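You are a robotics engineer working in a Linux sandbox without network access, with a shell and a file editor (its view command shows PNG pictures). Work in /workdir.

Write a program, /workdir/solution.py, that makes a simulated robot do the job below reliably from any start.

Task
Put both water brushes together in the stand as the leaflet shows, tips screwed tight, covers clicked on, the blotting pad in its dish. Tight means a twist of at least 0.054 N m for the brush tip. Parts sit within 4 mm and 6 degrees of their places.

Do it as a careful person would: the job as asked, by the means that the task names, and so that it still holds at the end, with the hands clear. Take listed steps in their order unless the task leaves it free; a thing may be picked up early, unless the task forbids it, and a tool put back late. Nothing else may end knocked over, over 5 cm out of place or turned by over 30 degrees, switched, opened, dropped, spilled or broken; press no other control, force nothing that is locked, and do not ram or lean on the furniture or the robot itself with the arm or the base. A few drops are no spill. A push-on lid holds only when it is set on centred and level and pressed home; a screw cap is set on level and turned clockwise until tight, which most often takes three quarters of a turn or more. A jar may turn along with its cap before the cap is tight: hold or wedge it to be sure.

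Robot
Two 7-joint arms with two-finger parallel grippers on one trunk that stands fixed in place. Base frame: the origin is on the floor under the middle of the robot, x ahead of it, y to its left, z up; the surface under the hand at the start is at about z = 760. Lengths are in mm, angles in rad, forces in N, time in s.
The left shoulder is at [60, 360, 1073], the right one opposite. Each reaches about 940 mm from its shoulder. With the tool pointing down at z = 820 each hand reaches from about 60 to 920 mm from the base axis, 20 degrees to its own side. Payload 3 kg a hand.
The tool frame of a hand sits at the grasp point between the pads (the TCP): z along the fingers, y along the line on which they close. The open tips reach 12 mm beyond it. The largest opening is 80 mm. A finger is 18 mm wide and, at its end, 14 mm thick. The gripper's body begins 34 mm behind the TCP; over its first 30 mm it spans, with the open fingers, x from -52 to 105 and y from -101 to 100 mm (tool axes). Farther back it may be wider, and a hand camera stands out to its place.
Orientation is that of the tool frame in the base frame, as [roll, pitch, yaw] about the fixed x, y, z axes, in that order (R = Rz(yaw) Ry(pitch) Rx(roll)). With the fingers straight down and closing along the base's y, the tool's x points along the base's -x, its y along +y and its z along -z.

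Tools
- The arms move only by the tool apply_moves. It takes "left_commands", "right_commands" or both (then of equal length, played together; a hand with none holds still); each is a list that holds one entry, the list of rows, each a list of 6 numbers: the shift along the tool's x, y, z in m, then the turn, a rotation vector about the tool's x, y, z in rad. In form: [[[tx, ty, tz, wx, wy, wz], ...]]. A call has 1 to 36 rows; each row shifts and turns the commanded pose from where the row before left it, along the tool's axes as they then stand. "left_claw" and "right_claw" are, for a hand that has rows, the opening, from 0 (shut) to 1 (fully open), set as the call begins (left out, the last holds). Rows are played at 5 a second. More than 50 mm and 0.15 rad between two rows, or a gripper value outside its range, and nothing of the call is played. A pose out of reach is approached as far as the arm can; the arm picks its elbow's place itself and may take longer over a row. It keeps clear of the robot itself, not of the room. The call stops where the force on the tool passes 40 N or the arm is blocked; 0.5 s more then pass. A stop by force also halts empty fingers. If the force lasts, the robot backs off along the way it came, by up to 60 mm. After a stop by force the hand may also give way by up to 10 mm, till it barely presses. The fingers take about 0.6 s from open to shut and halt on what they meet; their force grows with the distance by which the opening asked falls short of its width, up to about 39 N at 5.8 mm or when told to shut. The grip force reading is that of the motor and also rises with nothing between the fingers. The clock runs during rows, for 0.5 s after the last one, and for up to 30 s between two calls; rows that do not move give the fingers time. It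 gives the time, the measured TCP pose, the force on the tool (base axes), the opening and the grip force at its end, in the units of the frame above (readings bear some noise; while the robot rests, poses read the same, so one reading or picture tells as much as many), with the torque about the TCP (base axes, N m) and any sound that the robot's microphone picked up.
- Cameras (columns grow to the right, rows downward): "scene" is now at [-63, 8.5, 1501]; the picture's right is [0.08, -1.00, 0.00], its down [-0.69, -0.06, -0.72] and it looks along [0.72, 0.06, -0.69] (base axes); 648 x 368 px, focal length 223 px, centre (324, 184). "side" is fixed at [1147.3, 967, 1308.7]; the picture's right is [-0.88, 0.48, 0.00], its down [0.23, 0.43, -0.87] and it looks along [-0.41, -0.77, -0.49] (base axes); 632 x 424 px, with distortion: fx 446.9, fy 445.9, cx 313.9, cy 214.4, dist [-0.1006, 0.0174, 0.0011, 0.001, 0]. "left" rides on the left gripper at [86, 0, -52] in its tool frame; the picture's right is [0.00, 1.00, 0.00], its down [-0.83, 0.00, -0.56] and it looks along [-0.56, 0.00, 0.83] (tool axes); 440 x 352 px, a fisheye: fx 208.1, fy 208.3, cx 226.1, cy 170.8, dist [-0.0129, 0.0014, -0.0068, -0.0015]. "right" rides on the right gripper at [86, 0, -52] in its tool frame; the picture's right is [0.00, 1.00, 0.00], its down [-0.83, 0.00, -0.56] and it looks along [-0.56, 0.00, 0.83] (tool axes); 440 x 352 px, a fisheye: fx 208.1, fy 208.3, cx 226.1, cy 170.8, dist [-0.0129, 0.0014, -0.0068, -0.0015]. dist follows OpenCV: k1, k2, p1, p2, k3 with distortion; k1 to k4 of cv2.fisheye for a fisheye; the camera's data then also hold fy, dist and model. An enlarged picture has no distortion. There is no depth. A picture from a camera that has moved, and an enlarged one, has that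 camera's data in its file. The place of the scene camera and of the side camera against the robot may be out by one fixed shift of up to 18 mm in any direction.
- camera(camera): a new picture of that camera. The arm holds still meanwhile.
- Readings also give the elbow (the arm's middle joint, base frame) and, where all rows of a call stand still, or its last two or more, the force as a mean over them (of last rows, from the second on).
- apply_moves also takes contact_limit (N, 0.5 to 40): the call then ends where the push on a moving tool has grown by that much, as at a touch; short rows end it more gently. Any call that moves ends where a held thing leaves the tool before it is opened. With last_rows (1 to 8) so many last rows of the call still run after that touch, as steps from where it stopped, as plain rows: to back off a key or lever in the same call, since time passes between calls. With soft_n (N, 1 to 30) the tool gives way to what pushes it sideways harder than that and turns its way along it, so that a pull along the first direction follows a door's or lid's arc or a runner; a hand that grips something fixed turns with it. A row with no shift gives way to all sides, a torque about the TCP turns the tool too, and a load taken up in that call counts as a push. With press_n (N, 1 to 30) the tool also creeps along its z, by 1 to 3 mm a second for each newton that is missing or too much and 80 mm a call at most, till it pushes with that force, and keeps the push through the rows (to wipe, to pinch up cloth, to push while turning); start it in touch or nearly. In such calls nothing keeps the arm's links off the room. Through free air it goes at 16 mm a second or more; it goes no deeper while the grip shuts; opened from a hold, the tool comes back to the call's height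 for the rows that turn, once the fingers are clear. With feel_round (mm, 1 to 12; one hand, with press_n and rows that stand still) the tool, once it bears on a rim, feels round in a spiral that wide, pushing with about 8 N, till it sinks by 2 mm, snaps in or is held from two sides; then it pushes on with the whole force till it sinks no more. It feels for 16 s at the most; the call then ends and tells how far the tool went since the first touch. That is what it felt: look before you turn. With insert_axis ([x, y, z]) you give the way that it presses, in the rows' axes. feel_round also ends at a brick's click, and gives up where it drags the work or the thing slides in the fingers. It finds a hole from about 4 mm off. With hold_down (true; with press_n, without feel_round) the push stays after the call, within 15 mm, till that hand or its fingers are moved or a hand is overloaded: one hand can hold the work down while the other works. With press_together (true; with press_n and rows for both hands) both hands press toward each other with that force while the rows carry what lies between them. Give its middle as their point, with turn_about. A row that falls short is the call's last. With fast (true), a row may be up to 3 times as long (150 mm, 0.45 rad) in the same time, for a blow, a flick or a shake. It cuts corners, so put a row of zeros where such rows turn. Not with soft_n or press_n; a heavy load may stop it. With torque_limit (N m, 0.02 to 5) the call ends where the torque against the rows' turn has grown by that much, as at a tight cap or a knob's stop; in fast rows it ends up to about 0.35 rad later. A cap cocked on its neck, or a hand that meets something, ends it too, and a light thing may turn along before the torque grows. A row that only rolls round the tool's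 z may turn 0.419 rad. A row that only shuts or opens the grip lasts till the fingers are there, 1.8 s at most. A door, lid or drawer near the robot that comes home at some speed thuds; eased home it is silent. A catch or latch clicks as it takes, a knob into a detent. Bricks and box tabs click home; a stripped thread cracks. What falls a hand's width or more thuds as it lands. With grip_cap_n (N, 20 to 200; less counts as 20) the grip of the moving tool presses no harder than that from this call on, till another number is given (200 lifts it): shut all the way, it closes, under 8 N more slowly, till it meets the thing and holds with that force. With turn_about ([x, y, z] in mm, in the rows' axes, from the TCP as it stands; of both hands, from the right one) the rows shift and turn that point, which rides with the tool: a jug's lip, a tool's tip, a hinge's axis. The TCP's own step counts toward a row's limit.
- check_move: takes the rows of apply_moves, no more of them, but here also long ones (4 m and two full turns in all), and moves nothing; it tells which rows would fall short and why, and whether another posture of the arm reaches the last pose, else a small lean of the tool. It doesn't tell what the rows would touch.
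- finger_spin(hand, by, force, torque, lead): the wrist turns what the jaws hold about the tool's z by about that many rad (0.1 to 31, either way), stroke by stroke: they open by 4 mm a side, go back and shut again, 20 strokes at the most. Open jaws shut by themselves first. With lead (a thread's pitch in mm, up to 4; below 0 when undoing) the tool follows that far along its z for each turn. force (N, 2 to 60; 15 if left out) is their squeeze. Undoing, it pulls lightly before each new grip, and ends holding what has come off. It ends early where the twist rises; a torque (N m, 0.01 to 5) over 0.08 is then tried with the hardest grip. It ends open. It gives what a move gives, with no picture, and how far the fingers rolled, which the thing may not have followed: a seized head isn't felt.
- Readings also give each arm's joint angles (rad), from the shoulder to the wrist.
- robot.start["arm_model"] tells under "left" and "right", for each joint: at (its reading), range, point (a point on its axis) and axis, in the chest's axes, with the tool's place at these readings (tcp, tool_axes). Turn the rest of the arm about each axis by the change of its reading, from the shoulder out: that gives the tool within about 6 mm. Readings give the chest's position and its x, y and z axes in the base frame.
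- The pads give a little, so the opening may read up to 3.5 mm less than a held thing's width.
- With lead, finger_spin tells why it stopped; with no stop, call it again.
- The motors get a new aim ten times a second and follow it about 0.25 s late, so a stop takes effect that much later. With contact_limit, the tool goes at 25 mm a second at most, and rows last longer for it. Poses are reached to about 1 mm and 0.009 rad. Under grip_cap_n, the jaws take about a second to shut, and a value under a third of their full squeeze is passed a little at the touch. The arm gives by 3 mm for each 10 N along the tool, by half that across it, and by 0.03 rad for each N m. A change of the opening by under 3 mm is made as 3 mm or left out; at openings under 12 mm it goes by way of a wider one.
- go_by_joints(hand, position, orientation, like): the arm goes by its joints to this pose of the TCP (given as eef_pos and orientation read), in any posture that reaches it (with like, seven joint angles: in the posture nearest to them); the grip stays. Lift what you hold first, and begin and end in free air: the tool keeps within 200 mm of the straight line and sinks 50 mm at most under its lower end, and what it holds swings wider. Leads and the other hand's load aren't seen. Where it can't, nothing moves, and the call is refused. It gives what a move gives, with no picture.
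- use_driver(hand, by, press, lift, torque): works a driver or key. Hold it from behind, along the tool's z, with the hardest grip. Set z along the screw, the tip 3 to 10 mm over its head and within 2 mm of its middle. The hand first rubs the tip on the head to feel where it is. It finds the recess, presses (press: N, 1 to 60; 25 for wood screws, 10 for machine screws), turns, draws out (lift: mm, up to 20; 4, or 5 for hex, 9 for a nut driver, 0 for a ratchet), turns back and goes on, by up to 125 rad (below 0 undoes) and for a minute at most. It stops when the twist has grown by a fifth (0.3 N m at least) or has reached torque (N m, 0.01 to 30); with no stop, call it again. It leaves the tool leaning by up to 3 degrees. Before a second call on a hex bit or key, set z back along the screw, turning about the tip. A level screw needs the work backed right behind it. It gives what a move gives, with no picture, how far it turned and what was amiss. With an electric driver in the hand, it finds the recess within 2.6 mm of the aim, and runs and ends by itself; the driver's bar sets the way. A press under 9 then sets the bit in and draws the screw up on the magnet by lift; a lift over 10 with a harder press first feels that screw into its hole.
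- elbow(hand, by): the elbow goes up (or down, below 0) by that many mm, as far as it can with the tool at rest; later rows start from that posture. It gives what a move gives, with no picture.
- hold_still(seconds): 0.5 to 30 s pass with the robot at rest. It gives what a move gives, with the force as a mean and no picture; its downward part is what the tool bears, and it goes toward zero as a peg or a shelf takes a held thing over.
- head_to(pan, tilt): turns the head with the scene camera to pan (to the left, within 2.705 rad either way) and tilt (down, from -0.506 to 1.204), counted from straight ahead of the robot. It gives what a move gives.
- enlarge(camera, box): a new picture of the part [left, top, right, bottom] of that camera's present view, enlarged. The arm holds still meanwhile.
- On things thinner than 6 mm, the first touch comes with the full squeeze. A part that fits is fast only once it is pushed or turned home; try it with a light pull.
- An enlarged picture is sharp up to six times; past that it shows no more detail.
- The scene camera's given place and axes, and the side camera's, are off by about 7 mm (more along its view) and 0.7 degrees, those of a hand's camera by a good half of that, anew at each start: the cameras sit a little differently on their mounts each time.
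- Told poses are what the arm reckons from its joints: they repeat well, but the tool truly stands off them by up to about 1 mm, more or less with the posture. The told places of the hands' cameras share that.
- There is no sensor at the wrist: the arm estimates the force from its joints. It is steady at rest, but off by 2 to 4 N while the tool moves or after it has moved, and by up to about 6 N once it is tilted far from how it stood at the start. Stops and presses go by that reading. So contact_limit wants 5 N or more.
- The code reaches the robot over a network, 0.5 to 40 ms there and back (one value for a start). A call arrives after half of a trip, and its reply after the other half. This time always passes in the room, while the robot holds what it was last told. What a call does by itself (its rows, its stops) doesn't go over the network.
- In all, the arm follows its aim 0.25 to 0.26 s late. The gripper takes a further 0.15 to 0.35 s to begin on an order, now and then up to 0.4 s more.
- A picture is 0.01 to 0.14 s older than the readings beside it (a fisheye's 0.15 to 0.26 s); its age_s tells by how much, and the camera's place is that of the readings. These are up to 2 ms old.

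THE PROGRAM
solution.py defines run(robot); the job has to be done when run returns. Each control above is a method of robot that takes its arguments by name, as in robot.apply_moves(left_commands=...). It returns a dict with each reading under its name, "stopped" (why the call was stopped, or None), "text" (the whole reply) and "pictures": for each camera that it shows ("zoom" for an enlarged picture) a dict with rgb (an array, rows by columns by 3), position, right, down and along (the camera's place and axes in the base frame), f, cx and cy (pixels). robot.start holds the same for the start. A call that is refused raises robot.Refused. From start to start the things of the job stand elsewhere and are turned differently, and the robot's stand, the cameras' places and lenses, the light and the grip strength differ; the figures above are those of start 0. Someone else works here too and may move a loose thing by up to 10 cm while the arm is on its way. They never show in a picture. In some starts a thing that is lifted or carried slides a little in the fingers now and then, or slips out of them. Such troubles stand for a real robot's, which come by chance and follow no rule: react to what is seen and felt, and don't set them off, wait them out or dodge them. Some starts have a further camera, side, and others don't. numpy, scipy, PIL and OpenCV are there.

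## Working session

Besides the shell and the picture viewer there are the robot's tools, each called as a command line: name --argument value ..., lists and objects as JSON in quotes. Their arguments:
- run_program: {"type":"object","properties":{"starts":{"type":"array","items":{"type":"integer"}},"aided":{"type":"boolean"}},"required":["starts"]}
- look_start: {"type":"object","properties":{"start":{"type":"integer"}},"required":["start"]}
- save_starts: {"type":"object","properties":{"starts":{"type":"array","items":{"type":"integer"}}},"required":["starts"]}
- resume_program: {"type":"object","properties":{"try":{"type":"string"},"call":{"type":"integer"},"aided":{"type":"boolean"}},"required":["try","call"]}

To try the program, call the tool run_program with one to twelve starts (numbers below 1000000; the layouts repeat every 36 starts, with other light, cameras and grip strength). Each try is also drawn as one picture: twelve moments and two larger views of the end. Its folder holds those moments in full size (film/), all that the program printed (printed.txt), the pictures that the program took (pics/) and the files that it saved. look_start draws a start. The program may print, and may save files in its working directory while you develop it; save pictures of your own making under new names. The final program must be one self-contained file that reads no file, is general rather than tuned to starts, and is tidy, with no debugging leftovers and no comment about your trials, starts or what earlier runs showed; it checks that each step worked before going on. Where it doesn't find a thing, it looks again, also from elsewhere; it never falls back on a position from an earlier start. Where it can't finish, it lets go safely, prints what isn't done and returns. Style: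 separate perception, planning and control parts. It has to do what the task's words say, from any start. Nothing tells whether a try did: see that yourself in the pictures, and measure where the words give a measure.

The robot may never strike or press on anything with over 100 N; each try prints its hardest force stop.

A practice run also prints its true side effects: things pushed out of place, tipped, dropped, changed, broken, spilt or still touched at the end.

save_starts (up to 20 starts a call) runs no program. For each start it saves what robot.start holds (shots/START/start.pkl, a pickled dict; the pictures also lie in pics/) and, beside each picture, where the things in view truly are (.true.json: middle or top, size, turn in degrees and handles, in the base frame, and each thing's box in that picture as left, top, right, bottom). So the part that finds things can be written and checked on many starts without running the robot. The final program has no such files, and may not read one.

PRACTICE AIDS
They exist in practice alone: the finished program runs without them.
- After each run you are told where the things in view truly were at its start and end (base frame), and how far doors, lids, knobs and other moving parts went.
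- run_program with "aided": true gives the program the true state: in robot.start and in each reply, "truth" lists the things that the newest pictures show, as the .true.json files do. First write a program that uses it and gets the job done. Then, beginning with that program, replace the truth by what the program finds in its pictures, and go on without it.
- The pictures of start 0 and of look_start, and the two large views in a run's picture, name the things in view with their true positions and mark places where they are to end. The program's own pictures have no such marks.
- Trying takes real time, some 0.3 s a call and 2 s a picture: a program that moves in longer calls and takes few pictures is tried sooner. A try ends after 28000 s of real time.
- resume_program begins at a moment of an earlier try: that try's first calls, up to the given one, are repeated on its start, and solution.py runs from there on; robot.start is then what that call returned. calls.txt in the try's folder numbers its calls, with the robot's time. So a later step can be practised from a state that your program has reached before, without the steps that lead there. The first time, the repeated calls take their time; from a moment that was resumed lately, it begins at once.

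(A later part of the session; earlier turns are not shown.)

run_program --starts '[3,21,13,1,6,9,12,31,27,17]' --aided true

```text
start 3: the program ran to its end; ended at 1379 s after 906 calls; force stops 0; side effects: none; picture: runs/034_start3/film.png
truly, at the start (base frame, mm): blotting pad middle [703.0, 28.0, 777.0], turned -96.0 degrees; brush barrel middle [790.0, 230.0, 780.0], turned 180.0 degrees; brush barrel middle [790.0, -70.0, 780.0], turned 0.0 degrees; brush tip middle [859.0, 107.0, 766.0], turned -143.0 degrees; brush cover middle [634.0, 216.0, 768.0], turned -63.0 degrees; brush tip middle [675.0, 136.0, 772.0], turned -156.0 degrees; brush cover middle [697.0, 72.0, 773.0], turned -51.0 degrees; project board middle [750.0, 80.0, 770.0], turned -90.0 degrees; water brush leaflet middle [733.0, 554.0, 893.0], turned -91.0 degrees; brush stand middle [780.0, 77.0, 783.0], turned -90.0 degrees; blank white card middle [917.0, -116.0, 765.0], its own corners [[875.0, -172.0, 765.0], [957.0, -173.0, 765.0], [959.0, -60.0, 765.0], [877.0, -59.0, 765.0]], 100% lying open; sponge middle [930.0, -275.0, 776.0]
truly, at the end (base frame, mm): blotting pad middle [780.0, 27.0, 785.0], turned -91.0 degrees; brush barrel middle [780.0, 130.0, 821.0], turned 90.0 degrees; brush barrel middle [781.0, 80.0, 821.0], turned 90.0 degrees; brush tip middle [781.0, 130.0, 889.0], turned 35.0 degrees; brush cover middle [781.0, 130.0, 901.0], turned -52.0 degrees; brush tip middle [781.0, 80.0, 889.0], turned -155.0 degrees; brush cover middle [781.0, 80.0, 901.0], turned -164.0 degrees; water brush leaflet middle [733.0, 554.0, 893.0], turned -91.0 degrees
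truly, parts that move: embossing folder turns from 0 (shut) to 104 (open) degrees: -0 at the start, -0 to -0 on the way, -0 at the end; press bed slides from 0 (shut) to 235 (open) mm: 0 at the start, 0 to 0 on the way, 0 at the end
Done.
setbacks 0 cpu 75

start 21: the program ran to its end; ended at 2268 s after 1696 calls; force stops 0; side effects: wb blue tip on the floor; picture: runs/034_start21/film.png
truly, at the start (base frame, mm): blotting pad middle [598.0, 110.0, 777.0], turned -72.0 degrees; brush barrel middle [690.0, 179.0, 780.0], turned 180.0 degrees; brush barrel middle [690.0, -120.0, 780.0], turned 0.0 degrees; brush tip middle [595.0, 267.0, 766.0], turned 89.0 degrees; brush cover middle [743.0, 100.0, 773.0], turned -33.0 degrees; brush tip middle [555.0, -60.0, 770.0], turned -174.0 degrees; brush cover middle [735.0, -92.0, 774.0], turned 10.0 degrees; water brush leaflet middle [627.0, 497.0, 893.0], turned -90.0 degrees; sponge middle [830.0, -325.0, 776.0]; blank white card middle [817.0, -166.0, 765.0], its own corners [[775.0, -222.0, 765.0], [857.0, -223.0, 765.0], [859.0, -110.0, 765.0], [777.0, -109.0, 765.0]], 100% lying open; brush stand middle [680.0, 26.0, 783.0], turned -90.0 degrees; project board middle [650.0, 30.0, 770.0], turned -90.0 degrees
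truly, at the end (base frame, mm): blotting pad middle [681.0, -23.0, 785.0], turned 180.0 degrees; brush barrel middle [681.0, 80.0, 821.0], turned 90.0 degrees; brush barrel middle [680.0, 30.0, 821.0], turned 90.0 degrees; brush tip middle [296.0, 356.0, 6.0], turned 79.0 degrees; brush cover middle [744.0, 100.0, 773.0], turned -33.0 degrees; brush tip middle [554.0, -62.0, 770.0], turned -102.0 degrees; brush cover middle [735.0, -92.0, 774.0], turned 10.0 degrees; water brush leaflet middle [627.0, 497.0, 893.0], turned -90.0 degrees
truly, parts that move: embossing folder turns from 0 (shut) to 104 (open) degrees: -0 at the start, -0 to -0 on the way, -0 at the end; press bed slides from 0 (shut) to 235 (open) mm: 0 at the start, 0 to 0 on the way, 0 at the end; heat tool switch slides from 0 (shut) to 8 (open) mm: 0 at the start, 0 to 0 on the way, 0 at the end; press crank turns from 0 (shut) to 360 (open) degrees: 0 at the start, 0 to 0 on the way, 0 at the end
Giving up: the blue tip was not found.
Not done: blue tip, orange tip, blue cover, orange cover.
setbacks 14 cpu 167

start 13: the program ran to its end; ended at 1729 s after 1143 calls; force stops 0; side effects: none; picture: runs/034_start13/film.png
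truly, at the start (base frame, mm): blotting pad middle [552.0, 148.0, 775.0], turned 106.0 degrees; brush barrel middle [690.0, 130.0, 780.0], turned -180.0 degrees; brush barrel middle [690.0, -170.0, 780.0], turned 0.0 degrees; brush tip middle [748.0, 58.0, 768.0], turned 39.0 degrees; brush cover middle [515.0, -20.0, 767.0], turned 59.0 degrees; brush tip middle [749.0, 28.0, 768.0], turned 38.0 degrees; brush cover middle [632.0, -178.0, 773.0], turned 87.0 degrees; water brush leaflet middle [655.0, 468.0, 893.0], turned -88.0 degrees; brush stand middle [680.0, -23.0, 783.0], turned -90.0 degrees; project board middle [650.0, -20.0, 770.0], turned -90.0 degrees; blank white card middle [817.0, -216.0, 765.0], its own corners [[775.0, -272.0, 765.0], [857.0, -273.0, 765.0], [859.0, -160.0, 765.0], [777.0, -159.0, 765.0]], 100% lying open; sponge middle [830.0, -375.0, 776.0]
truly, at the end (base frame, mm): blotting pad middle [681.0, -72.0, 785.0], turned -1.0 degrees; brush barrel middle [681.0, 30.0, 821.0], turned 90.0 degrees; brush barrel middle [681.0, -20.0, 821.0], turned 90.0 degrees; brush tip middle [681.0, 30.0, 889.0], turned -120.0 degrees; brush cover middle [681.0, 30.0, 901.0], turned 46.0 degrees; brush tip middle [681.0, -20.0, 889.0], turned -29.0 degrees; brush cover middle [681.0, -20.0, 901.0], turned 165.0 degrees; water brush leaflet middle [655.0, 468.0, 893.0], turned -88.0 degrees
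Done.
setbacks 4 cpu 101

start 1: the program ran to its end; ended at 1564 s after 1053 calls; force stops 0; side effects: none; picture: runs/034_start1/film.png
truly, at the start (base frame, mm): blotting pad middle [678.0, -117.0, 777.0], turned 22.0 degrees; brush barrel middle [790.0, 129.0, 780.0], turned 180.0 degrees; brush barrel middle [790.0, -170.0, 780.0], turned 0.0 degrees; brush tip middle [649.0, 104.0, 768.0], turned -116.0 degrees; brush cover middle [857.0, 92.0, 768.0], turned 23.0 degrees; brush tip middle [762.0, -169.0, 772.0], turned 1.0 degrees; brush cover middle [705.0, 37.0, 773.0], turned -67.0 degrees; water brush leaflet middle [752.0, 436.0, 893.0], turned -88.0 degrees; brush stand middle [780.0, -24.0, 783.0], turned -90.0 degrees; project board middle [750.0, -20.0, 770.0], turned -90.0 degrees; water brush middle [914.0, 31.0, 772.0], turned 146.0 degrees; blue card middle [935.0, 335.0, 760.0], its own corners [[876.0, 372.0, 760.0], [881.0, 290.0, 760.0], [994.0, 298.0, 760.0], [989.0, 380.0, 760.0]], 100% lying open; brush head middle [970.0, 72.0, 772.0], turned 149.0 degrees; harbour brush pen middle [989.0, 180.0, 770.0], turned -105.0 degrees
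truly, at the end (base frame, mm): blotting pad middle [778.0, -72.0, 785.0], turned 0.0 degrees; brush barrel middle [778.0, 30.0, 821.0], turned 92.0 degrees; brush barrel middle [778.0, -20.0, 821.0], turned 89.0 degrees; brush tip middle [778.0, 30.0, 889.0], turned -122.0 degrees; brush cover middle [778.0, 30.0, 901.0], turned 106.0 degrees; brush tip middle [778.0, -20.0, 889.0], turned -166.0 degrees; brush cover middle [778.0, -20.0, 901.0], turned 163.0 degrees; water brush leaflet middle [752.0, 436.0, 893.0], turned -88.0 degrees
Done.
setbacks 0 cpu 86

start 6: the program ran to its end; ended at 1557 s after 1021 calls; force stops 0; side effects: none; picture: runs/034_start6/film.png
truly, at the start (base frame, mm): blotting pad middle [613.0, -56.0, 777.0], turned -9.0 degrees; brush barrel middle [740.0, 130.0, 780.0], turned 180.0 degrees; brush barrel middle [740.0, -169.0, 780.0], turned 0.0 degrees; brush tip middle [667.0, 222.0, 766.0], turned -157.0 degrees; brush cover middle [776.0, 126.0, 774.0], turned -36.0 degrees; brush tip middle [646.0, -215.0, 772.0], turned -155.0 degrees; brush cover middle [667.0, -174.0, 773.0], turned 86.0 degrees; water brush leaflet middle [702.0, 489.0, 893.0], turned -95.0 degrees; sponge middle [880.0, -375.0, 776.0]; project board middle [700.0, -20.0, 770.0], turned -90.0 degrees
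truly, at the end (base frame, mm): blotting pad middle [729.0, -72.0, 785.0], turned 90.0 degrees; brush barrel middle [730.0, 30.0, 821.0], turned 90.0 degrees; brush barrel middle [730.0, -20.0, 821.0], turned 88.0 degrees; brush tip middle [730.0, 30.0, 889.0], turned -146.0 degrees; brush cover middle [730.0, 30.0, 901.0], turned -177.0 degrees; brush tip middle [730.0, -20.0, 889.0], turned 145.0 degrees; brush cover middle [730.0, -20.0, 901.0], turned -164.0 degrees; water brush leaflet middle [702.0, 489.0, 893.0], turned -95.0 degrees
Done.
setbacks 2 cpu 70

start 9: the program ran to its end; ended at 1339 s after 885 calls; force stops 0; side effects: none; picture: runs/034_start9/film.png
truly, at the start (base frame, mm): blotting pad middle [653.0, 112.0, 776.0], turned -63.0 degrees; brush barrel middle [790.0, 130.0, 780.0], turned 180.0 degrees; brush barrel middle [790.0, -170.0, 780.0], turned 0.0 degrees; brush tip middle [821.0, 113.0, 772.0], turned -74.0 degrees; brush cover middle [737.0, 159.0, 773.0], turned -73.0 degrees; brush tip middle [718.0, -107.0, 772.0], turned -44.0 degrees; brush cover middle [729.0, -228.0, 773.0], turned -2.0 degrees; water brush leaflet middle [730.0, 446.0, 893.0], turned -95.0 degrees; brush stand middle [780.0, -23.0, 783.0], turned -90.0 degrees; project board middle [750.0, -20.0, 770.0], turned -90.0 degrees; pen cap middle [936.0, 196.0, 771.0], turned -105.0 degrees; water brush middle [914.0, 31.0, 772.0], turned 146.0 degrees; pen cap middle [946.0, 150.0, 771.0], turned -103.0 degrees; pen cap middle [953.0, 204.0, 771.0], turned 72.0 degrees; pen cap middle [956.0, 161.0, 771.0], turned 74.0 degrees; pen cap middle [960.0, 175.0, 771.0], turned -95.0 degrees
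truly, at the end (base frame, mm): blotting pad middle [780.0, -73.0, 785.0], turned -90.0 degrees; brush barrel middle [780.0, 31.0, 821.0], turned 92.0 degrees; brush barrel middle [780.0, -20.0, 821.0], turned 89.0 degrees; brush tip middle [780.0, 31.0, 889.0], turned 170.0 degrees; brush cover middle [780.0, 31.0, 901.0], turned 168.0 degrees; brush tip middle [780.0, -20.0, 889.0], turned -135.0 degrees; brush cover middle [780.0, -20.0, 901.0], turned 165.0 degrees; water brush leaflet middle [730.0, 446.0, 893.0], turned -95.0 degrees
Done.
setbacks 0 cpu 67

start 12: the program ran to its end; ended at 1680 s after 1092 calls; force stops 0; side effects: none; picture: runs/034_start12/film.png
truly, at the start (base frame, mm): blotting pad middle [653.0, -65.0, 776.0], turned -16.0 degrees; brush barrel middle [790.0, 130.0, 780.0], turned 180.0 degrees; brush barrel middle [790.0, -170.0, 780.0], turned 0.0 degrees; brush tip middle [859.0, 232.0, 766.0], turned 3.0 degrees; brush cover middle [707.0, 47.0, 773.0], turned -106.0 degrees; brush tip middle [658.0, 62.0, 771.0], turned 113.0 degrees; brush cover middle [727.0, -288.0, 768.0], turned -37.0 degrees
truly, at the end (base frame, mm): blotting pad middle [781.0, -74.0, 785.0], turned 0.0 degrees; brush barrel middle [780.0, 30.0, 821.0], turned 93.0 degrees; brush barrel middle [781.0, -20.0, 821.0], turned 91.0 degrees; brush tip middle [780.0, 30.0, 889.0], turned 58.0 degrees; brush cover middle [780.0, 30.0, 901.0], turned 165.0 degrees; brush tip middle [781.0, -20.0, 889.0], turned 165.0 degrees; brush cover middle [781.0, -20.0, 901.0], turned -74.0 degrees; water brush leaflet middle [759.0, 477.0, 893.0], turned -88.0 degrees
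Done.
setbacks 5 cpu 95

start 31: the program ran to its end; ended at 1377 s after 914 calls; force stops 0; side effects: none; picture: runs/034_start31/film.png
truly, at the start (base frame, mm): blotting pad middle [598.0, 206.0, 775.0], turned -169.0 degrees; brush barrel middle [740.0, 129.0, 780.0], turned 180.0 degrees; brush barrel middle [740.0, -170.0, 780.0], turned 0.0 degrees; brush tip middle [690.0, 173.0, 772.0], turned 16.0 degrees; brush cover middle [717.0, 212.0, 771.0], turned 24.0 degrees; brush tip middle [796.0, 59.0, 769.0], turned 51.0 degrees; brush cover middle [618.0, -142.0, 773.0], turned 90.0 degrees; water brush leaflet middle [683.0, 463.0, 893.0], turned -90.0 degrees; project board middle [700.0, -20.0, 770.0], turned -90.0 degrees; brush stand middle [730.0, -24.0, 783.0], turned -90.0 degrees; blue card middle [885.0, 335.0, 760.0], its own corners [[826.0, 372.0, 760.0], [831.0, 290.0, 760.0], [944.0, 298.0, 760.0], [939.0, 380.0, 760.0]], 100% lying open; pen cap middle [886.0, 196.0, 771.0], turned -105.0 degrees; pen cap middle [903.0, 204.0, 771.0], turned 72.0 degrees; gift box lid middle [885.0, 480.0, 788.0], turned -94.0 degrees; pen cap middle [896.0, 150.0, 771.0], turned -103.0 degrees; pen cap middle [910.0, 175.0, 771.0], turned -95.0 degrees
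truly, at the end (base frame, mm): blotting pad middle [730.0, -73.0, 785.0], turned -90.0 degrees; brush barrel middle [731.0, 30.0, 821.0], turned 89.0 degrees; brush barrel middle [730.0, -20.0, 821.0], turned 89.0 degrees; brush tip middle [731.0, 30.0, 889.0], turned 167.0 degrees; brush cover middle [731.0, 30.0, 901.0], turned 133.0 degrees; brush tip middle [730.0, -20.0, 889.0], turned -84.0 degrees; brush cover middle [730.0, -20.0, 901.0], turned -165.0 degrees; water brush leaflet middle [683.0, 463.0, 893.0], turned -90.0 degrees
Done.
setbacks 0 cpu 64

start 27: the program ran to its end; ended at 1575 s after 1009 calls; force stops 0; side effects: none; picture: runs/034_start27/film.png
truly, at the start (base frame, mm): blotting pad middle [637.0, 199.0, 777.0], turned 90.0 degrees; brush barrel middle [690.0, 179.0, 780.0], turned 180.0 degrees; brush barrel middle [690.0, -120.0, 780.0], turned 0.0 degrees; brush tip middle [552.0, 215.0, 769.0], turned 113.0 degrees; brush cover middle [614.0, -54.0, 773.0], turned -28.0 degrees; brush tip middle [600.0, -166.0, 772.0], turned -107.0 degrees; brush cover middle [584.0, -210.0, 767.0], turned -107.0 degrees; water brush leaflet middle [623.0, 483.0, 893.0], turned -88.0 degrees; sponge middle [830.0, -325.0, 776.0]; blank white card middle [817.0, -166.0, 765.0], its own corners [[775.0, -222.0, 765.0], [857.0, -223.0, 765.0], [859.0, -110.0, 765.0], [777.0, -109.0, 765.0]], 100% lying open; brush stand middle [680.0, 26.0, 783.0], turned -90.0 degrees; project board middle [650.0, 30.0, 770.0], turned -90.0 degrees; water brush middle [814.0, 81.0, 772.0], turned 146.0 degrees; brush head middle [870.0, 122.0, 772.0], turned 149.0 degrees; blue card middle [835.0, 385.0, 760.0], its own corners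 [[776.0, 422.0, 760.0], [781.0, 340.0, 760.0], [894.0, 348.0, 760.0], [889.0, 430.0, 760.0]], 100% lying open; harbour brush pen middle [889.0, 230.0, 770.0], turned -105.0 degrees
truly, at the end (base frame, mm): blotting pad middle [680.0, -24.0, 785.0], turned -90.0 degrees; brush barrel middle [681.0, 80.0, 821.0], turned 89.0 degrees; brush barrel middle [680.0, 30.0, 821.0], turned 90.0 degrees; brush tip middle [681.0, 80.0, 889.0], turned 164.0 degrees; brush cover middle [681.0, 80.0, 901.0], turned 165.0 degrees; brush tip middle [681.0, 30.0, 889.0], turned 145.0 degrees; brush cover middle [681.0, 30.0, 901.0], turned 146.0 degrees; water brush leaflet middle [623.0, 483.0, 893.0], turned -88.0 degrees
truly, parts that move: embossing folder turns from 0 (shut) to 104 (open) degrees: -0 at the start, -0 to -0 on the way, -0 at the end; press bed slides from 0 (shut) to 235 (open) mm: 0 at the start, 0 to 0 on the way, 0 at the end
Done.
setbacks 4 cpu 73

start 17: the program ran to its end; ended at 1477 s after 919 calls; force stops 0; side effects: none; picture: runs/034_start17/film.png
truly, at the start (base frame, mm): blotting pad middle [539.0, 170.0, 777.0], turned -98.0 degrees; brush barrel middle [640.0, 229.0, 780.0], turned 180.0 degrees; brush barrel middle [640.0, -70.0, 780.0], turned 0.0 degrees; brush tip middle [525.0, 244.0, 772.0], turned 79.0 degrees; brush cover middle [524.0, 283.0, 773.0], turned 54.0 degrees; brush tip middle [573.0, -123.0, 772.0], turned -63.0 degrees; brush cover middle [568.0, -15.0, 773.0], turned 96.0 degrees; sponge middle [780.0, -275.0, 776.0]; blank white card middle [767.0, -116.0, 765.0], its own corners [[725.0, -172.0, 765.0], [807.0, -173.0, 765.0], [809.0, -60.0, 765.0], [727.0, -59.0, 765.0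]], 100% lying open; brush stand middle [630.0, 76.0, 783.0], turned -90.0 degrees; water brush leaflet middle [596.0, 561.0, 893.0], turned -88.0 degrees; project board middle [600.0, 80.0, 770.0], turned -90.0 degrees; water brush middle [764.0, 131.0, 772.0], turned 146.0 degrees; brush head middle [820.0, 172.0, 772.0], turned 149.0 degrees; blue card middle [785.0, 435.0, 760.0], its own corners [[726.0, 472.0, 760.0], [731.0, 390.0, 760.0], [844.0, 398.0, 760.0], [839.0, 480.0, 760.0]], 100% lying open; harbour brush pen middle [839.0, 280.0, 770.0], turned -105.0 degrees
truly, at the end (base frame, mm): blotting pad middle [629.0, 26.0, 785.0], turned -91.0 degrees; brush barrel middle [631.0, 130.0, 821.0], turned 90.0 degrees; brush barrel middle [630.0, 80.0, 821.0], turned 91.0 degrees; brush tip middle [631.0, 130.0, 889.0], turned -157.0 degrees; brush cover middle [631.0, 130.0, 901.0], turned -165.0 degrees; brush tip middle [630.0, 80.0, 889.0], turned 160.0 degrees; brush cover middle [630.0, 80.0, 901.0], turned 165.0 degrees; water brush leaflet middle [596.0, 561.0, 893.0], turned -88.0 degrees
truly, parts that move: embossing folder turns from 0 (shut) to 104 (open) degrees: -0 at the start, -0 to -0 on the way, -0 at the end; press bed slides from 0 (shut) to 235 (open) mm: 0 at the start, 0 to 0 on the way, 0 at the end
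Done.
setbacks 1 cpu 67
```

```bash
cd /workdir; cat dev/brief.sh; grep -nE "TAKE|shove|Setback|heard|STOP|close_on|lay_down|blue tip" runs/034_start21/trace.txt | cut -c1-230 | head -60
```

```text
# usage: brief.sh run [from]
grep -v -e measure_lying -e ' stand ' -e 'spot missing \[\]' -e 'post_watcher' -e 'let_go' -e 'fit take' -e 'spin $' -e 'spin  $' -e 'STOP finger_spin' -e 'misplaced.*\[\]' -e reach_over /workdir/runs/$1*/trace.txt | tail -n +${2:-1} | cut -c1-${3:-190}
13:[128 150s] TAKE magenta pad fetch right bite 10.0 off [ 0.   0.  24.5] toolz [-0. -0. -1.] open 54 cost 0.0/1.0 way [ 0.  0. 45.]
15:[150 183s] close_on right magenta pad w 39.4 F 21.3 dz 0.8 
60:[314 382s] TAKE blue barrel fetch left bite 9.0 off [ 1.99 -0.   50.24] toolz [-0.99 -0.   -0.12] open 27 cost 0.3/1.9 way [ 0.  0. 45.]
62:[329 404s] close_on left blue barrel w 16.2 F 35.0 dz 0.5 
79:[392 482s] TAKE orange barrel fetch right bite 9.0 off [ 1.94 -0.   50.48] toolz [-0.97  0.   -0.24] open 27 cost 0.1/1.2 way [ 0.  0. 45.]
81:[406 503s] close_on right orange barrel w 16.2 F 34.8 dz 0.2 
94:[470 582s]  fit measure_lying blue tip [595.14 267.66 765.98] hd -177 tilt 100.5 sup 0.95 cov 0.82 d [-0.27  0.59 -0.35] [ 3.1  -0.55  0.03]  true [-0.14 -0.66  0.02] yaw 89.0 tilt 101
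95:[470 582s]  fit measure_lying blue tip [624.62 267.01 767.81] hd -8 tilt 92.1 sup 0.53 cov 0.76 d [ 0.47 -0.99  4.23] [-7.73  7.79 -0.01]  true [-29.62  -0.01  -1.81] yaw 89.0 tilt 101
96:[470 582s] choose_shove blue tip left bite 2.7 off [ -2.26   3.41 -60.58] toolz [-0.95  0.25  0.2 ] open 80 cost 3.7/6.9 way [  0. -60.  24.] push [-34.55  -5.57   0.  ] cpu 26.1
97:[489 644s] shove blue tip [574.11 262.13 768.14] 
101:[511 671s]  fit measure_lying blue tip [560.16 258.74 765.93] hd -173 tilt 100.2 sup 0.93 cov 0.82 d [-0.79  0.36 -0.47] [-0.73 -0.24 -0.  ]  true [ 0.84 -0.74  0.07] yaw 95.0 tilt 100
102:[511 671s]  fit measure_lying blue tip [589.54 263.1  766.85] hd 10 tilt 93.8 sup 0.49 cov 0.77 d [-0.43 -0.49  4.69] [ 2.29  6.22 -0.  ]  true [-28.54  -5.1   -0.85] yaw 95.0 tilt 100
103:[511 671s] TAKE blue tip shift left bite 1.3 off [11.55 -4.48  0.5 ] toolz [-0.74  0.29  0.61] open 40 cost 18.2/20.5 way [  0. -90.  24.]
104:[522 687s]  fit last_look blue tip [560.64 258.7  766.07] hd -173 tilt 100.2 sup 0.97 cov 0.86 d [ 0.04 -0.06 -0.49] [ 0.17  0.04 -0.  ]  true [ 0.36 -0.7  -0.07] yaw 95.0 tilt 100
105:[530 704s] Setback: the fingers did not close on the blue tip.
109:[553 731s]  fit measure_lying blue tip [542.8  265.66 765.78] hd 173 tilt 100.7 sup 0.95 cov 0.83 d [-0.59  0.66 -0.06] [ 0.25 -0.71  0.  ]  true [ 0.2  -0.66  0.22] yaw 91.0 tilt 101
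110:[553 731s]  fit measure_lying blue tip [571.95 259.22 767.23] hd -19 tilt 91.1 sup 0.54 cov 0.78 d [-0.5  -0.6   4.55] [-11.48   8.73  -0.16]  true [-28.95   5.78  -1.23] yaw 91.0 tilt 101
111:[553 731s] choose_shove blue tip left bite -1.2 off [  7.   -13.96 -59.44] toolz [-0.89  0.46 -0.01] open 80 cost 9.4/10.4 way [ 0.  0. 45.] push [-64.48   8.2    0.  ] cpu 41.9
112:[572 794s] heard: thud, thud
113:[573 795s] shove blue tip [491.96 272.51 767.88] 
120:[591 816s]  spot missing ['blue tip']
121:[591 816s]  spot missing ['blue tip']
122:[596 822s]  spot missing ['blue tip']
123:[596 822s]  spot missing ['blue tip']
124:[604 833s]  spot missing ['blue tip']
125:[604 833s]  spot missing ['blue tip']
126:[612 845s]  spot missing ['blue tip']
127:[612 845s]  spot missing ['blue tip']
128:[620 855s]  spot missing ['blue tip']
129:[620 855s]  spot missing ['blue tip']
130:[629 867s]  spot missing ['blue tip']
131:[629 867s]  spot missing ['blue tip']
132:[639 880s]  spot missing ['blue tip']
133:[639 880s]  spot missing ['blue tip']
134:[645 887s]  spot missing ['blue tip']
135:[645 887s]  spot missing ['blue tip']
136:[652 896s]  spot missing ['blue tip']
137:[652 896s]  spot missing ['blue tip']
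138:[660 908s]  spot missing ['blue tip']
139:[660 908s]  spot missing ['blue tip']
140:[670 920s]  spot missing ['blue tip']
141:[670 920s]  spot missing ['blue tip']
142:[679 931s]  spot missing ['blue tip']
143:[679 931s]  spot missing ['blue tip']
144:[679 931s] Setback: the blue tip was not found.
151:[693 950s]  spot missing ['blue tip']
152:[693 950s]  spot missing ['blue tip']
153:[698 955s]  spot missing ['blue tip']
154:[698 955s]  spot missing ['blue tip']
155:[706 966s]  spot missing ['blue tip']
156:[706 966s]  spot missing ['blue tip']
157:[714 976s]  spot missing ['blue tip']
158:[714 976s]  spot missing ['blue tip']
159:[722 986s]  spot missing ['blue tip']
160:[722 986s]  spot missing ['blue tip']
161:[731 1000s]  spot missing ['blue tip']
162:[731 1000s]  spot missing ['blue tip']
163:[741 1012s]  spot missing ['blue tip']
164:[741 1012s]  spot missing ['blue tip']
165:[747 1020s]  spot missing ['blue tip']
```

```bash
cd /workdir; for s in 3 13 1 6 9 12 31 27 17; do echo "== $s"; grep -hE "Setback|REFUSED|STOP|shove|heard.*thud" runs/034_start$s/trace.txt | cut -c1-200; done; grep -vE "\| Done\.$|\| no watcher magenta pad Done\.$" /tmp/fz0.txt /tmp/fz1.txt | cut -c1-330; wc -l /tmp/fz?.txt
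```

```text
== 3
[222 262s] choose_shove blue tip left bite -2.5 off [ 10.85 -23.27 -56.36] toolz [-0.95  0.31 -0.07] open 80 cost 10.9/13.0 way [ 0.  0. 45.] push [-7.59 94.7   0.  ] 
[230 286s] shove blue tip [856.02 188.47 769.08] 
[617 891s] STOP finger_spin the twist at the wrist rose to the torque asked for
[620 904s] STOP finger_spin the twist at the wrist rose to the torque asked for
[738 1142s] STOP finger_spin the twist at the wrist rose to the torque asked for
[741 1156s] STOP finger_spin the twist at the wrist rose to the torque asked for
== 13
[261 324s] choose_shove orange tip None 
[261 324s] Setback: the orange tip cannot be reached.
[376 481s] choose_shove blue tip None 
[376 481s] Setback: the blue tip cannot be reached.
[406 523s] choose_shove blue tip None 
[406 523s] Setback: the blue tip cannot be reached.
[434 562s] choose_shove orange tip None 
[434 562s] Setback: the orange tip cannot be reached.
[862 1223s] STOP finger_spin the twist at the wrist rose to the torque asked for
[865 1237s] STOP finger_spin the twist at the wrist rose to the torque asked for
[977 1498s] STOP finger_spin the twist at the wrist rose to the torque asked for
[980 1512s] STOP finger_spin the twist at the wrist rose to the torque asked for
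== 1
[706 989s] STOP finger_spin the twist at the wrist rose to the torque asked for
[709 1002s] STOP finger_spin the twist at the wrist rose to the torque asked for
[868 1301s] STOP finger_spin the twist at the wrist rose to the torque asked for
[871 1316s] STOP finger_spin the twist at the wrist rose to the torque asked for
[874 1330s] STOP finger_spin the twist at the wrist rose to the torque asked for
== 6
[436 552s] Setback: the fingers did not close on the blue tip.
[478 613s] Setback: the fingers did not close on the blue tip.
[638 920s] STOP finger_spin the twist at the wrist rose to the torque asked for
[641 933s] STOP finger_spin the twist at the wrist rose to the torque asked for
[772 1198s] STOP finger_spin the twist at the wrist rose to the torque asked for
[775 1218s] STOP finger_spin the twist at the wrist rose to the torque asked for
[778 1234s] STOP finger_spin the twist at the wrist rose to the torque asked for
== 9
[547 777s] STOP finger_spin the twist at the wrist rose to the torque asked for
[550 791s] STOP finger_spin the twist at the wrist rose to the torque asked for
[656 1015s] STOP finger_spin the twist at the wrist rose to the torque asked for
[659 1029s] STOP finger_spin the twist at the wrist rose to the torque asked for
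== 12
[247 311s] Setback: the fingers did not close on the blue barrel.
[289 370s] Setback: the fingers did not close on the blue barrel.
[333 433s] Setback: the fingers did not close on the blue barrel.
[375 492s] Setback: the fingers did not close on the blue barrel.
[419 554s] Setback: the fingers did not close on the blue barrel.
[796 1156s] STOP finger_spin the twist at the wrist rose to the torque asked for
[799 1170s] STOP finger_spin the twist at the wrist rose to the torque asked for
[899 1395s] STOP finger_spin the twist at the wrist rose to the torque asked for
[902 1411s] STOP finger_spin the twist at the wrist rose to the torque asked for
[905 1426s] STOP finger_spin the twist at the wrist rose to the torque asked for
== 31
[614 864s] STOP finger_spin the twist at the wrist rose to the torque asked for
[617 878s] STOP finger_spin the twist at the wrist rose to the torque asked for
[726 1122s] STOP finger_spin the twist at the wrist rose to the torque asked for
[729 1136s] STOP finger_spin the twist at the wrist rose to the torque asked for
== 27
[152 182s] Setback: the magenta pad is no longer where it was.
[187 228s] Setback: the fingers met something on their way to the magenta pad.
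[233 288s] Setback: the fingers met something on their way to the magenta pad.
[275 342s] Setback: the fingers met something on their way to the magenta pad.
[642 905s] STOP finger_spin the twist at the wrist rose to the torque asked for
[645 925s] STOP finger_spin the twist at the wrist rose to the torque asked for
[650 986s] STOP finger_spin the twist at the wrist rose to the torque asked for
[653 999s] STOP finger_spin the twist at the wrist rose to the torque asked for
[830 1318s] STOP finger_spin the twist at the wrist rose to the torque asked for
[833 1333s] STOP finger_spin the twist at the wrist rose to the torque asked for
[836 1347s] STOP finger_spin the twist at the wrist rose to the torque asked for
== 17
[152 172s] Setback: the magenta pad is no longer where it was.
[567 837s] STOP finger_spin the twist at the wrist rose to the torque asked for
[570 852s] STOP finger_spin the twist at the wrist rose to the torque asked for
[573 868s] STOP finger_spin the twist at the wrist rose to the torque asked for
[576 889s] STOP finger_spin the twist at the wrist rose to the torque asked for
[579 918s] STOP finger_spin the twist at the wrist rose to the torque asked for
[582 933s] STOP finger_spin the twist at the wrist rose to the torque asked for
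[682 1151s] STOP finger_spin the twist at the wrist rose to the torque asked for
[685 1165s] STOP finger_spin the twist at the wrist rose to the torque asked for
/tmp/fz0.txt:13  cpu 25 sw 643 mpadR0 bbar*L-0 otip*L18b0.6 bbarR3 obarR0 btip*L7 btipR1 otipL1 bcovR1 ocovR1 | orange tip cannot be reached. blue tip cannot be reached. x2 Done.
/tmp/fz0.txt:21  cpu 67 sw 495 mpadR0 bbarL0 obarR0 btip>>L8[-63. -17.]~ btipR2 otipR0 bcov*L1 bcovR1 ocovR1 | blue tip cannot be reached. Done.
/tmp/fz0.txt:12 [blue tip to [ 96. 328.] 42] cpu 45 sw 382 mpadR0 bbar*L-0 bbarR4 obarR0 | 1 views of blue tip x12 blue tip cannot be reached. x14 Giving up: the blue tip cannot be reached. Not done: blue tip, orange tip, blue cover, orange cover.
/tmp/fz0.txt:13 [orange cover to [-110. -167.] -65] cpu 21 sw 633 mpadR0 bbar*L-0 otip*L15b0.9 btip*L6b2.2 bbarR4 obarR0 btipR0 otipL1 bcovR1 ocovR1 | blue tip cannot be reached. x2 Done.
/tmp/fz0.txt:25 [blue barrel to [ 47. 128.] 23] cpu 18 sw 588 mpadL3 bbar*L2 bbarL4 obar*R6 obarR4 btipR4 otip*L5 otipL1 bcovR1 ocovR2 | SHORT persist<fit<seat<lower Done.
/tmp/fz0.txt:27 [blue barrel to [ 39. 198.] 16] cpu 19 sw 515 mpad*L2~ mpadR0 bbar*L12b1.9 bbar*L12b1.9 bbarR1 obarR0 btipL1 otip*R3 otipL1 bcovR0 ocovR5 | left arm has no clear way. Done.
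/tmp/fz0.txt:8 [magenta pad to [-49. 171.] 0] cpu 16 sw 537 mpadL1 bbarL2 obarR0 btipL1 otipR6 bcovL1 ocovL3 | magenta pad cannot be reached. x3 Done.
/tmp/fz0.txt:13 [magenta pad to [-117.  182.] 0] cpu 24 sw 618 mpadR0 bbar*L-0 otip*L18b0.6 bbarR4 obarR0 btip*L7 btipR1 otipL1 bcovR1 ocovR1 | blue tip cannot be reached. x3 Done.
/tmp/fz0.txt:20 [blue barrel to [ 62. 143.] -52] cpu 43 sw 1470 mpadR0 otip*L3 bbar*L7 | no watcher magenta pad 0 views of blue barrel x170 blue barrel was not found. x14 0 views of blue tip x43 blue tip was not found. x3 Giving up: the blue barrel was not found. Not done: blue barrel, orange barrel, blue tip, orange tip, blue c
/tmp/fz0.txt:21 [blue barrel to [ -6. 163.] 14] cpu 102 sw 585 mpadR0 bbar*L4~ bbarR1 obarR0 btip>>L4[-35.  -5.]~ btip>>L10[-35.   5.]~ btip*L19b1.2 btipR1 otipR0 bcov*L1 bcovR1 ocovR1 | blue tip cannot be reached. Done.
/tmp/fz1.txt:21  cpu 68 sw 526 mpadR0 bbarL0 obarR0 btip>>L4[-35.  -5.]~ btip*L18b1.3~ btipL4 otipR0 bcov*L1 bcovR1 ocovR1 | blue tip cannot be reached. Done.
/tmp/fz1.txt:19 [blue barrel to [ 3. 48.] 154] cpu 25 sw 937 mpadR0 | 0 views of blue barrel x168 blue barrel was not found. x14 Giving up: the blue barrel was not found. Not done: blue barrel, orange barrel, blue tip, orange tip, blue cover, orange cover.
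/tmp/fz1.txt:21 [orange barrel to [  63. -130.] -9] cpu 32 sw 1055 mpadR0 bbarL0 | 0 views of orange barrel x169 orange barrel was not found. x14 Giving up: the orange barrel was not found. Not done: orange barrel, blue tip, orange tip, blue cover, orange cover.
/tmp/fz1.txt:33 [blue cover to [ 83. 214.] 126] cpu 18 sw 500 mpadR0 bbarL1 obarR0 btipR5 otipL1 bcovL3 bcovR1 ocov*R4 ocovR1 | left arm has no clear way. x2 Done.
/tmp/fz1.txt:9 [blue barrel to [ 43. 197.] 151] cpu 27 sw 468 mpadR0 | blue barrel cannot be reached. x14 Giving up: the blue barrel cannot be reached. Not done: blue barrel, orange barrel, blue tip, orange tip, blue cover, orange cover.
/tmp/fz1.txt:13 [blue barrel to [-57. 170.] -16] cpu 23 sw 593 mpadR0 otip*L18b0.6 bbar*L7~ bbarR3 obarR0 btip*L8b2.2 btipR0 otipL1 bcovR1 ocovR1 | blue tip cannot be reached. x3 Done.
/tmp/fz1.txt:21 [blue cover to [ 72. 100.] -26] cpu 61 sw 510 mpadR0 bbarL0 obarR0 btip>>L4[-35.  -5.]~ btip*L19b1.3~ btipL4 otipR0 bcovL2 ocovR1 | blue tip cannot be reached. Done.
  108 /tmp/fz0.txt
  108 /tmp/fz1.txt
  216 total
```

```bash
cd /workdir; echo == 12; grep -E "TAKE|Setback|close_on|last_look|measure_lying blue barrel" runs/034_start12/trace.txt | sed -n 4,24p | cut -c1-220; echo == 27;  grep -E "TAKE|Setback|close_on|last_look|measure_lying mag|measure_leaflet|STOP" runs/034_start27/trace.txt | sed -n 1,24p | cut -c1-220; echo == 6; grep -E "TAKE|Setback|close_on|last_look" runs/034_start6/trace.txt | sed -n 10,22p | cut -c1-220
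```

```text
== 12
[233 286s]  fit measure_lying blue barrel [789.74 121.15 780.23] hd -90 tilt 90.2 sup 0.88 cov 0.91 d [-6.56 -0.38 -0.3 ] [ 0.22 -0.21  0.  ]  true [ 0.26  7.85 -0.23] yaw 180.0 tilt 90
[233 286s]  fit measure_lying blue barrel [790.11 118.9  782.69] hd -90 tilt 90.4 sup 0.68 cov 0.93 d [-0.74  4.08  1.96] [-0.39 -0.27 -0.  ]  true [-0.11 10.1  -2.69] yaw 180.0 tilt 90
[233 286s]  fit measure_lying blue barrel [789.7  130.23 780.28] hd 90 tilt 89.7 sup 0.96 cov 0.92 d [-6.55  0.37  0.37] [0.21 0.3  0.  ]  true [ 0.3  -1.23 -0.28] yaw 180.0 tilt 90
[233 286s]  fit measure_lying blue barrel [790.04 130.61 782.81] hd 90 tilt 90.0 sup 0.69 cov 0.94 d [0.71 3.99 0.75] [ 0.03 -0.22  0.  ]  true [-0.04 -1.61 -2.81] yaw 180.0 tilt 90
[233 286s] TAKE blue barrel fetch left bite 9.0 off [ 1.87 -0.22 50.68] toolz [-0.93  0.11 -0.34] open 34 cost 2.6/4.2 way [ 0.  0. 45.]
[241 300s]  fit last_look blue barrel [789.85 130.57 780.29] hd 90 tilt 90.1 sup 0.97 cov 0.87 d [0.03 0.14 0.35] [-0.09 -0.36  0.  ]  true [ 0.15 -1.57 -0.29] yaw 180.0 tilt 90
[247 311s] Setback: the fingers did not close on the blue barrel.
[274 346s]  fit measure_lying blue barrel [789.71 121.16 780.63] hd -89 tilt 90.2 sup 0.91 cov 0.91 d [-2.57 -0.24 -1.05] [ 1.42 -0.21  0.01]  true [ 0.29  7.84 -0.63] yaw -179.0 tilt 90
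[274 346s]  fit measure_lying blue barrel [789.78 120.35 783.65] hd -89 tilt 90.0 sup 0.80 cov 0.93 d [-0.3  -0.44 -0.24] [-0.03 -1.46  0.  ]  true [ 0.22  8.65 -3.65] yaw -179.0 tilt 90
[274 346s]  fit measure_lying blue barrel [789.5  130.42 780.63] hd 91 tilt 89.8 sup 0.96 cov 0.92 d [-2.6   0.24  1.31] [1.37 0.22 0.01]  true [ 0.5  -1.42 -0.63] yaw -179.0 tilt 90
[274 346s]  fit measure_lying blue barrel [789.5  131.76 783.65] hd 91 tilt 90.0 sup 0.76 cov 0.93 d [ 0.25 -0.44  2.66] [ 0.05 -1.45  0.02]  true [ 0.5  -2.76 -3.65] yaw -179.0 tilt 90
[274 346s] TAKE blue barrel fetch left bite 9.0 off [ 1.87 -0.22 50.68] toolz [-0.93  0.11 -0.34] open 34 cost 2.6/5.6 way [ 0.  0. 45.]
[282 358s]  fit last_look blue barrel [789.58 130.61 780.32] hd 91 tilt 89.9 sup 0.95 cov 0.86 d [-0.31  0.09  0.19] [ 0.03 -0.1   0.  ]  true [ 0.42 -1.61 -0.32] yaw -179.0 tilt 90
[289 370s] Setback: the fingers did not close on the blue barrel.
[316 406s]  fit measure_lying blue barrel [789.44 121.35 780.23] hd -88 tilt 90.2 sup 0.90 cov 0.92 d [-2.95 -0.11 -1.21] [ 1.66 -0.17  0.01]  true [ 0.56  8.65 -0.23] yaw -179.0 tilt 90
[316 406s]  fit measure_lying blue barrel [789.57 119.47 783.19] hd -88 tilt 90.1 sup 0.80 cov 0.94 d [-0.24 -0.    0.67] [-0.06 -1.65 -0.  ]  true [ 0.43 10.53 -3.19] yaw -179.0 tilt 90
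[316 406s]  fit measure_lying blue barrel [789.21 130.41 780.29] hd 92 tilt 89.8 sup 0.98 cov 0.92 d [-2.91  0.13  1.28] [1.59 0.24 0.01]  true [ 0.79 -0.41 -0.29] yaw -179.0 tilt 90
[316 406s]  fit measure_lying blue barrel [789.24 130.91 783.18] hd 92 tilt 89.9 sup 0.74 cov 0.94 d [0.17 0.02 1.77] [ 0.08 -1.7   0.01]  true [ 0.76 -0.91 -3.18] yaw -179.0 tilt 90
[316 406s] TAKE blue barrel fetch left bite 9.0 off [ 1.87 -0.22 50.68] toolz [-0.93  0.11 -0.34] open 34 cost 2.6/7.1 way [ 0.  0. 45.]
[324 418s]  fit last_look blue barrel [789.31 130.6  780.46] hd 92 tilt 90.0 sup 0.95 cov 0.85 d [0.18 0.11 0.18] [ 0.02 -0.25  0.  ]  true [ 0.69 -0.6  -0.46] yaw -179.0 tilt 90
[333 433s] Setback: the fingers did not close on the blue barrel.
== 27
[99 108s] measure_leaflet [624.74 484.98 892.37] 1.9 
[124 142s]  fit measure_lying magenta pad [636.96 199.26 776.81] hd -176 tilt 3.4 sup 0.92 cov 0.94 d [ 0.38  0.62 -2.42] [-0.01 -3.38 -7.59]  true [ 0.04 -0.26  0.19] yaw 90.0 tilt 0
[136 157s] TAKE magenta pad fetch right bite 10.0 off [ 0.   -4.24 27.35] toolz [ 0.    0.71 -0.71] open 54 cost 4.2/5.9 way [ 0.  0. 45.]
[151 180s]  fit last_look magenta pad [632.51 200.34 776.46] hd -179 tilt 3.7 sup 0.51 cov 0.00 d [-4.47  1.06 -0.1 ] [-0.15 -0.34  0.03]  true [  1.49 -54.34   0.54] yaw 91.0 tilt 0
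[152 182s] Setback: the magenta pad is no longer where it was.
[178 214s]  fit measure_lying magenta pad [633.58 146.3  776.98] hd 179 tilt 0.8 sup 0.93 cov 0.89 d [ 0.37  0.69 -3.8 ] [-0.03 -0.83  1.14]  true [ 0.42 -0.3   0.02] yaw 91.0 tilt 0
[178 214s] TAKE magenta pad fetch left bite 10.0 off [-0.  -0.  24.5] toolz [-0.  0. -1.] open 46 cost 1.3/2.4 way [ 0.  0. 45.]
[183 220s]  fit last_look magenta pad [633.77 145.7  776.64] hd -174 tilt 0.5 sup 0.96 cov 0.94 d [ 0.18 -0.6  -0.35] [0.08 0.35 0.03]  true [0.23 0.3  0.36] yaw 91.0 tilt 0
[187 228s] Setback: the fingers met something on their way to the magenta pad.
[213 260s]  fit measure_lying magenta pad [633.63 146.1  776.98] hd -7 tilt 1.1 sup 0.93 cov 0.89 d [ 0.85  0.37 -4.02] [0.15 1.11 1.35]  true [ 0.37 -0.1   0.02] yaw 91.0 tilt 0
[213 260s] TAKE magenta pad fetch left bite 10.0 off [-0.  -0.  24.5] toolz [ 0.  0. -1.] open 46 cost 1.3/2.3 way [ 0.  0. 45.]
[227 277s]  fit last_look magenta pad [634.18 146.08 776.56] hd -1 tilt 2.1 sup 0.98 cov 0.96 d [ 0.56 -0.03 -0.41] [-0.06  1.01  0.09]  true [-0.18 -0.08  0.44] yaw 91.0 tilt 0
[233 288s] Setback: the fingers met something on their way to the magenta pad.
[258 319s]  fit measure_lying magenta pad [633.77 146.14 776.7 ] hd -84 tilt 0.8 sup 0.91 cov 0.89 d [ 0.57  0.56 -4.69] [0.84 0.08 1.13]  true [ 0.23 -0.14  0.3 ] yaw 91.0 tilt 0
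[258 319s] TAKE magenta pad fetch left bite 10.0 off [ 0.  -0.  24.5] toolz [-0.  0. -1.] open 46 cost 1.3/3.8 way [ 0.  0. 45.]
[271 335s]  fit last_look magenta pad [634.65 146.17 776.09] hd -9 tilt 1.9 sup 0.99 cov 0.96 d [ 0.89 -0.   -0.61] [-0.51  1.76  0.3 ]  true [-0.65 -0.17  0.91] yaw 91.0 tilt 0
[275 342s] Setback: the fingers met something on their way to the magenta pad.
[300 374s]  fit measure_lying magenta pad [633.93 146.08 776.54] hd -92 tilt 0.2 sup 0.95 cov 0.90 d [ 0.72  0.89 -4.48] [ 0.19 -0.01  1.12]  true [ 0.07 -0.08  0.46] yaw 91.0 tilt 0
[300 374s] TAKE magenta pad fetch left bite 10.0 off [-0.   -1.25 26.11] toolz [ 0.    0.21 -0.98] open 46 cost 2.3/3.6 way [ 0.  0. 45.]
[309 385s]  fit last_look magenta pad [634.01 145.44 776.14] hd -88 tilt 1.1 sup 0.96 cov 0.96 d [ 0.07 -0.64 -0.41] [0.94 0.03 0.07]  true [-0.01  0.56  0.86] yaw 91.0 tilt 0
[316 396s] close_on left magenta pad w 39.4 F 22.3 dz 0.1 
[412 508s] TAKE blue barrel fetch left bite 9.0 off [ 1.99  0.   50.24] toolz [-0.99  0.   -0.12] open 27 cost 0.3/2.3 way [ 0.  0. 45.]
[421 520s]  fit last_look blue barrel [690.21 179.63 780.31] hd 90 tilt 89.8 sup 0.94 cov 0.93 d [ 0.29  0.16 -0.16] [-0.06  0.03 -0.  ]  true [-0.21 -0.63 -0.31] yaw 180.0 tilt 90
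[428 531s] close_on left blue barrel w 16.3 F 32.8 dz -0.5 
== 6
[415 517s] TAKE blue tip shift left bite 2.6 off [11.39 -1.35  5.63] toolz [-0.93  0.11  0.36] open 40 cost 9.1/11.5 way [  0. -90.  24.]
[426 534s]  fit last_look blue tip [667.   221.24 765.18] hd -164 tilt 100.1 sup 0.91 cov 0.83 d [ 0.31 -0.72 -0.82] [ 0.31 -0.12 -0.  ]  true [0.   0.76 0.82] yaw -157.0 tilt 101
[436 552s] Setback: the fingers did not close on the blue tip.
[459 581s] TAKE blue tip shift left bite 2.6 off [11.39 -1.35  5.63] toolz [-0.93  0.11  0.36] open 40 cost 9.1/11.9 way [  0. -90.  24.]
[470 598s]  fit last_look blue tip [665.19 220.4  765.01] hd -171 tilt 99.8 sup 0.84 cov 0.77 d [0.09 1.22 0.31] [0.76 0.43 0.  ]  true [ 1.81 -1.4   0.99] yaw -102.0 tilt 101
[478 613s] Setback: the fingers did not close on the blue tip.
[504 645s] TAKE blue tip shift left bite 5.1 off [ 7.21 -1.32  1.34] toolz [-0.88  0.16  0.45] open 34 cost 8.8/11.4 way [  0. -90.  24.]
[516 663s]  fit last_look blue tip [664.02 224.92 765.11] hd -161 tilt 100.1 sup 0.92 cov 0.84 d [ 0.11 -0.73 -0.84] [ 0.35 -0.31 -0.  ]  true [-0.02  0.08  0.89] yaw 124.0 tilt 101
[523 674s] close_on left blue tip w 14.5 F 28.3 dz 1.7 
[561 728s] TAKE blue tip fetch right bite 6.5 off [5.46 0.04 8.67] toolz [-0.99 -0.01 -0.12] open 26 cost 0.6/1.5 way [ 0.  0. 45.]
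[572 742s]  fit last_look blue tip [624.65 -89.44 771.24] hd -123 tilt 100.5 sup 0.93 cov 0.78 d [-0.06 -0.09  0.41] [ 0.05 -0.39 -0.  ]  true [0.35 0.44 0.76] yaw 162.0 tilt 100
[579 753s] close_on right blue tip w 15.0 F 27.9 dz 0.3 
[697 999s] TAKE orange tip fetch right bite 6.5 off [ 5.5  -0.02 10.  ] toolz [-1.  0. -0.] open 26 cost 0.9/2.0 way [ 0.  0. 45.]
```

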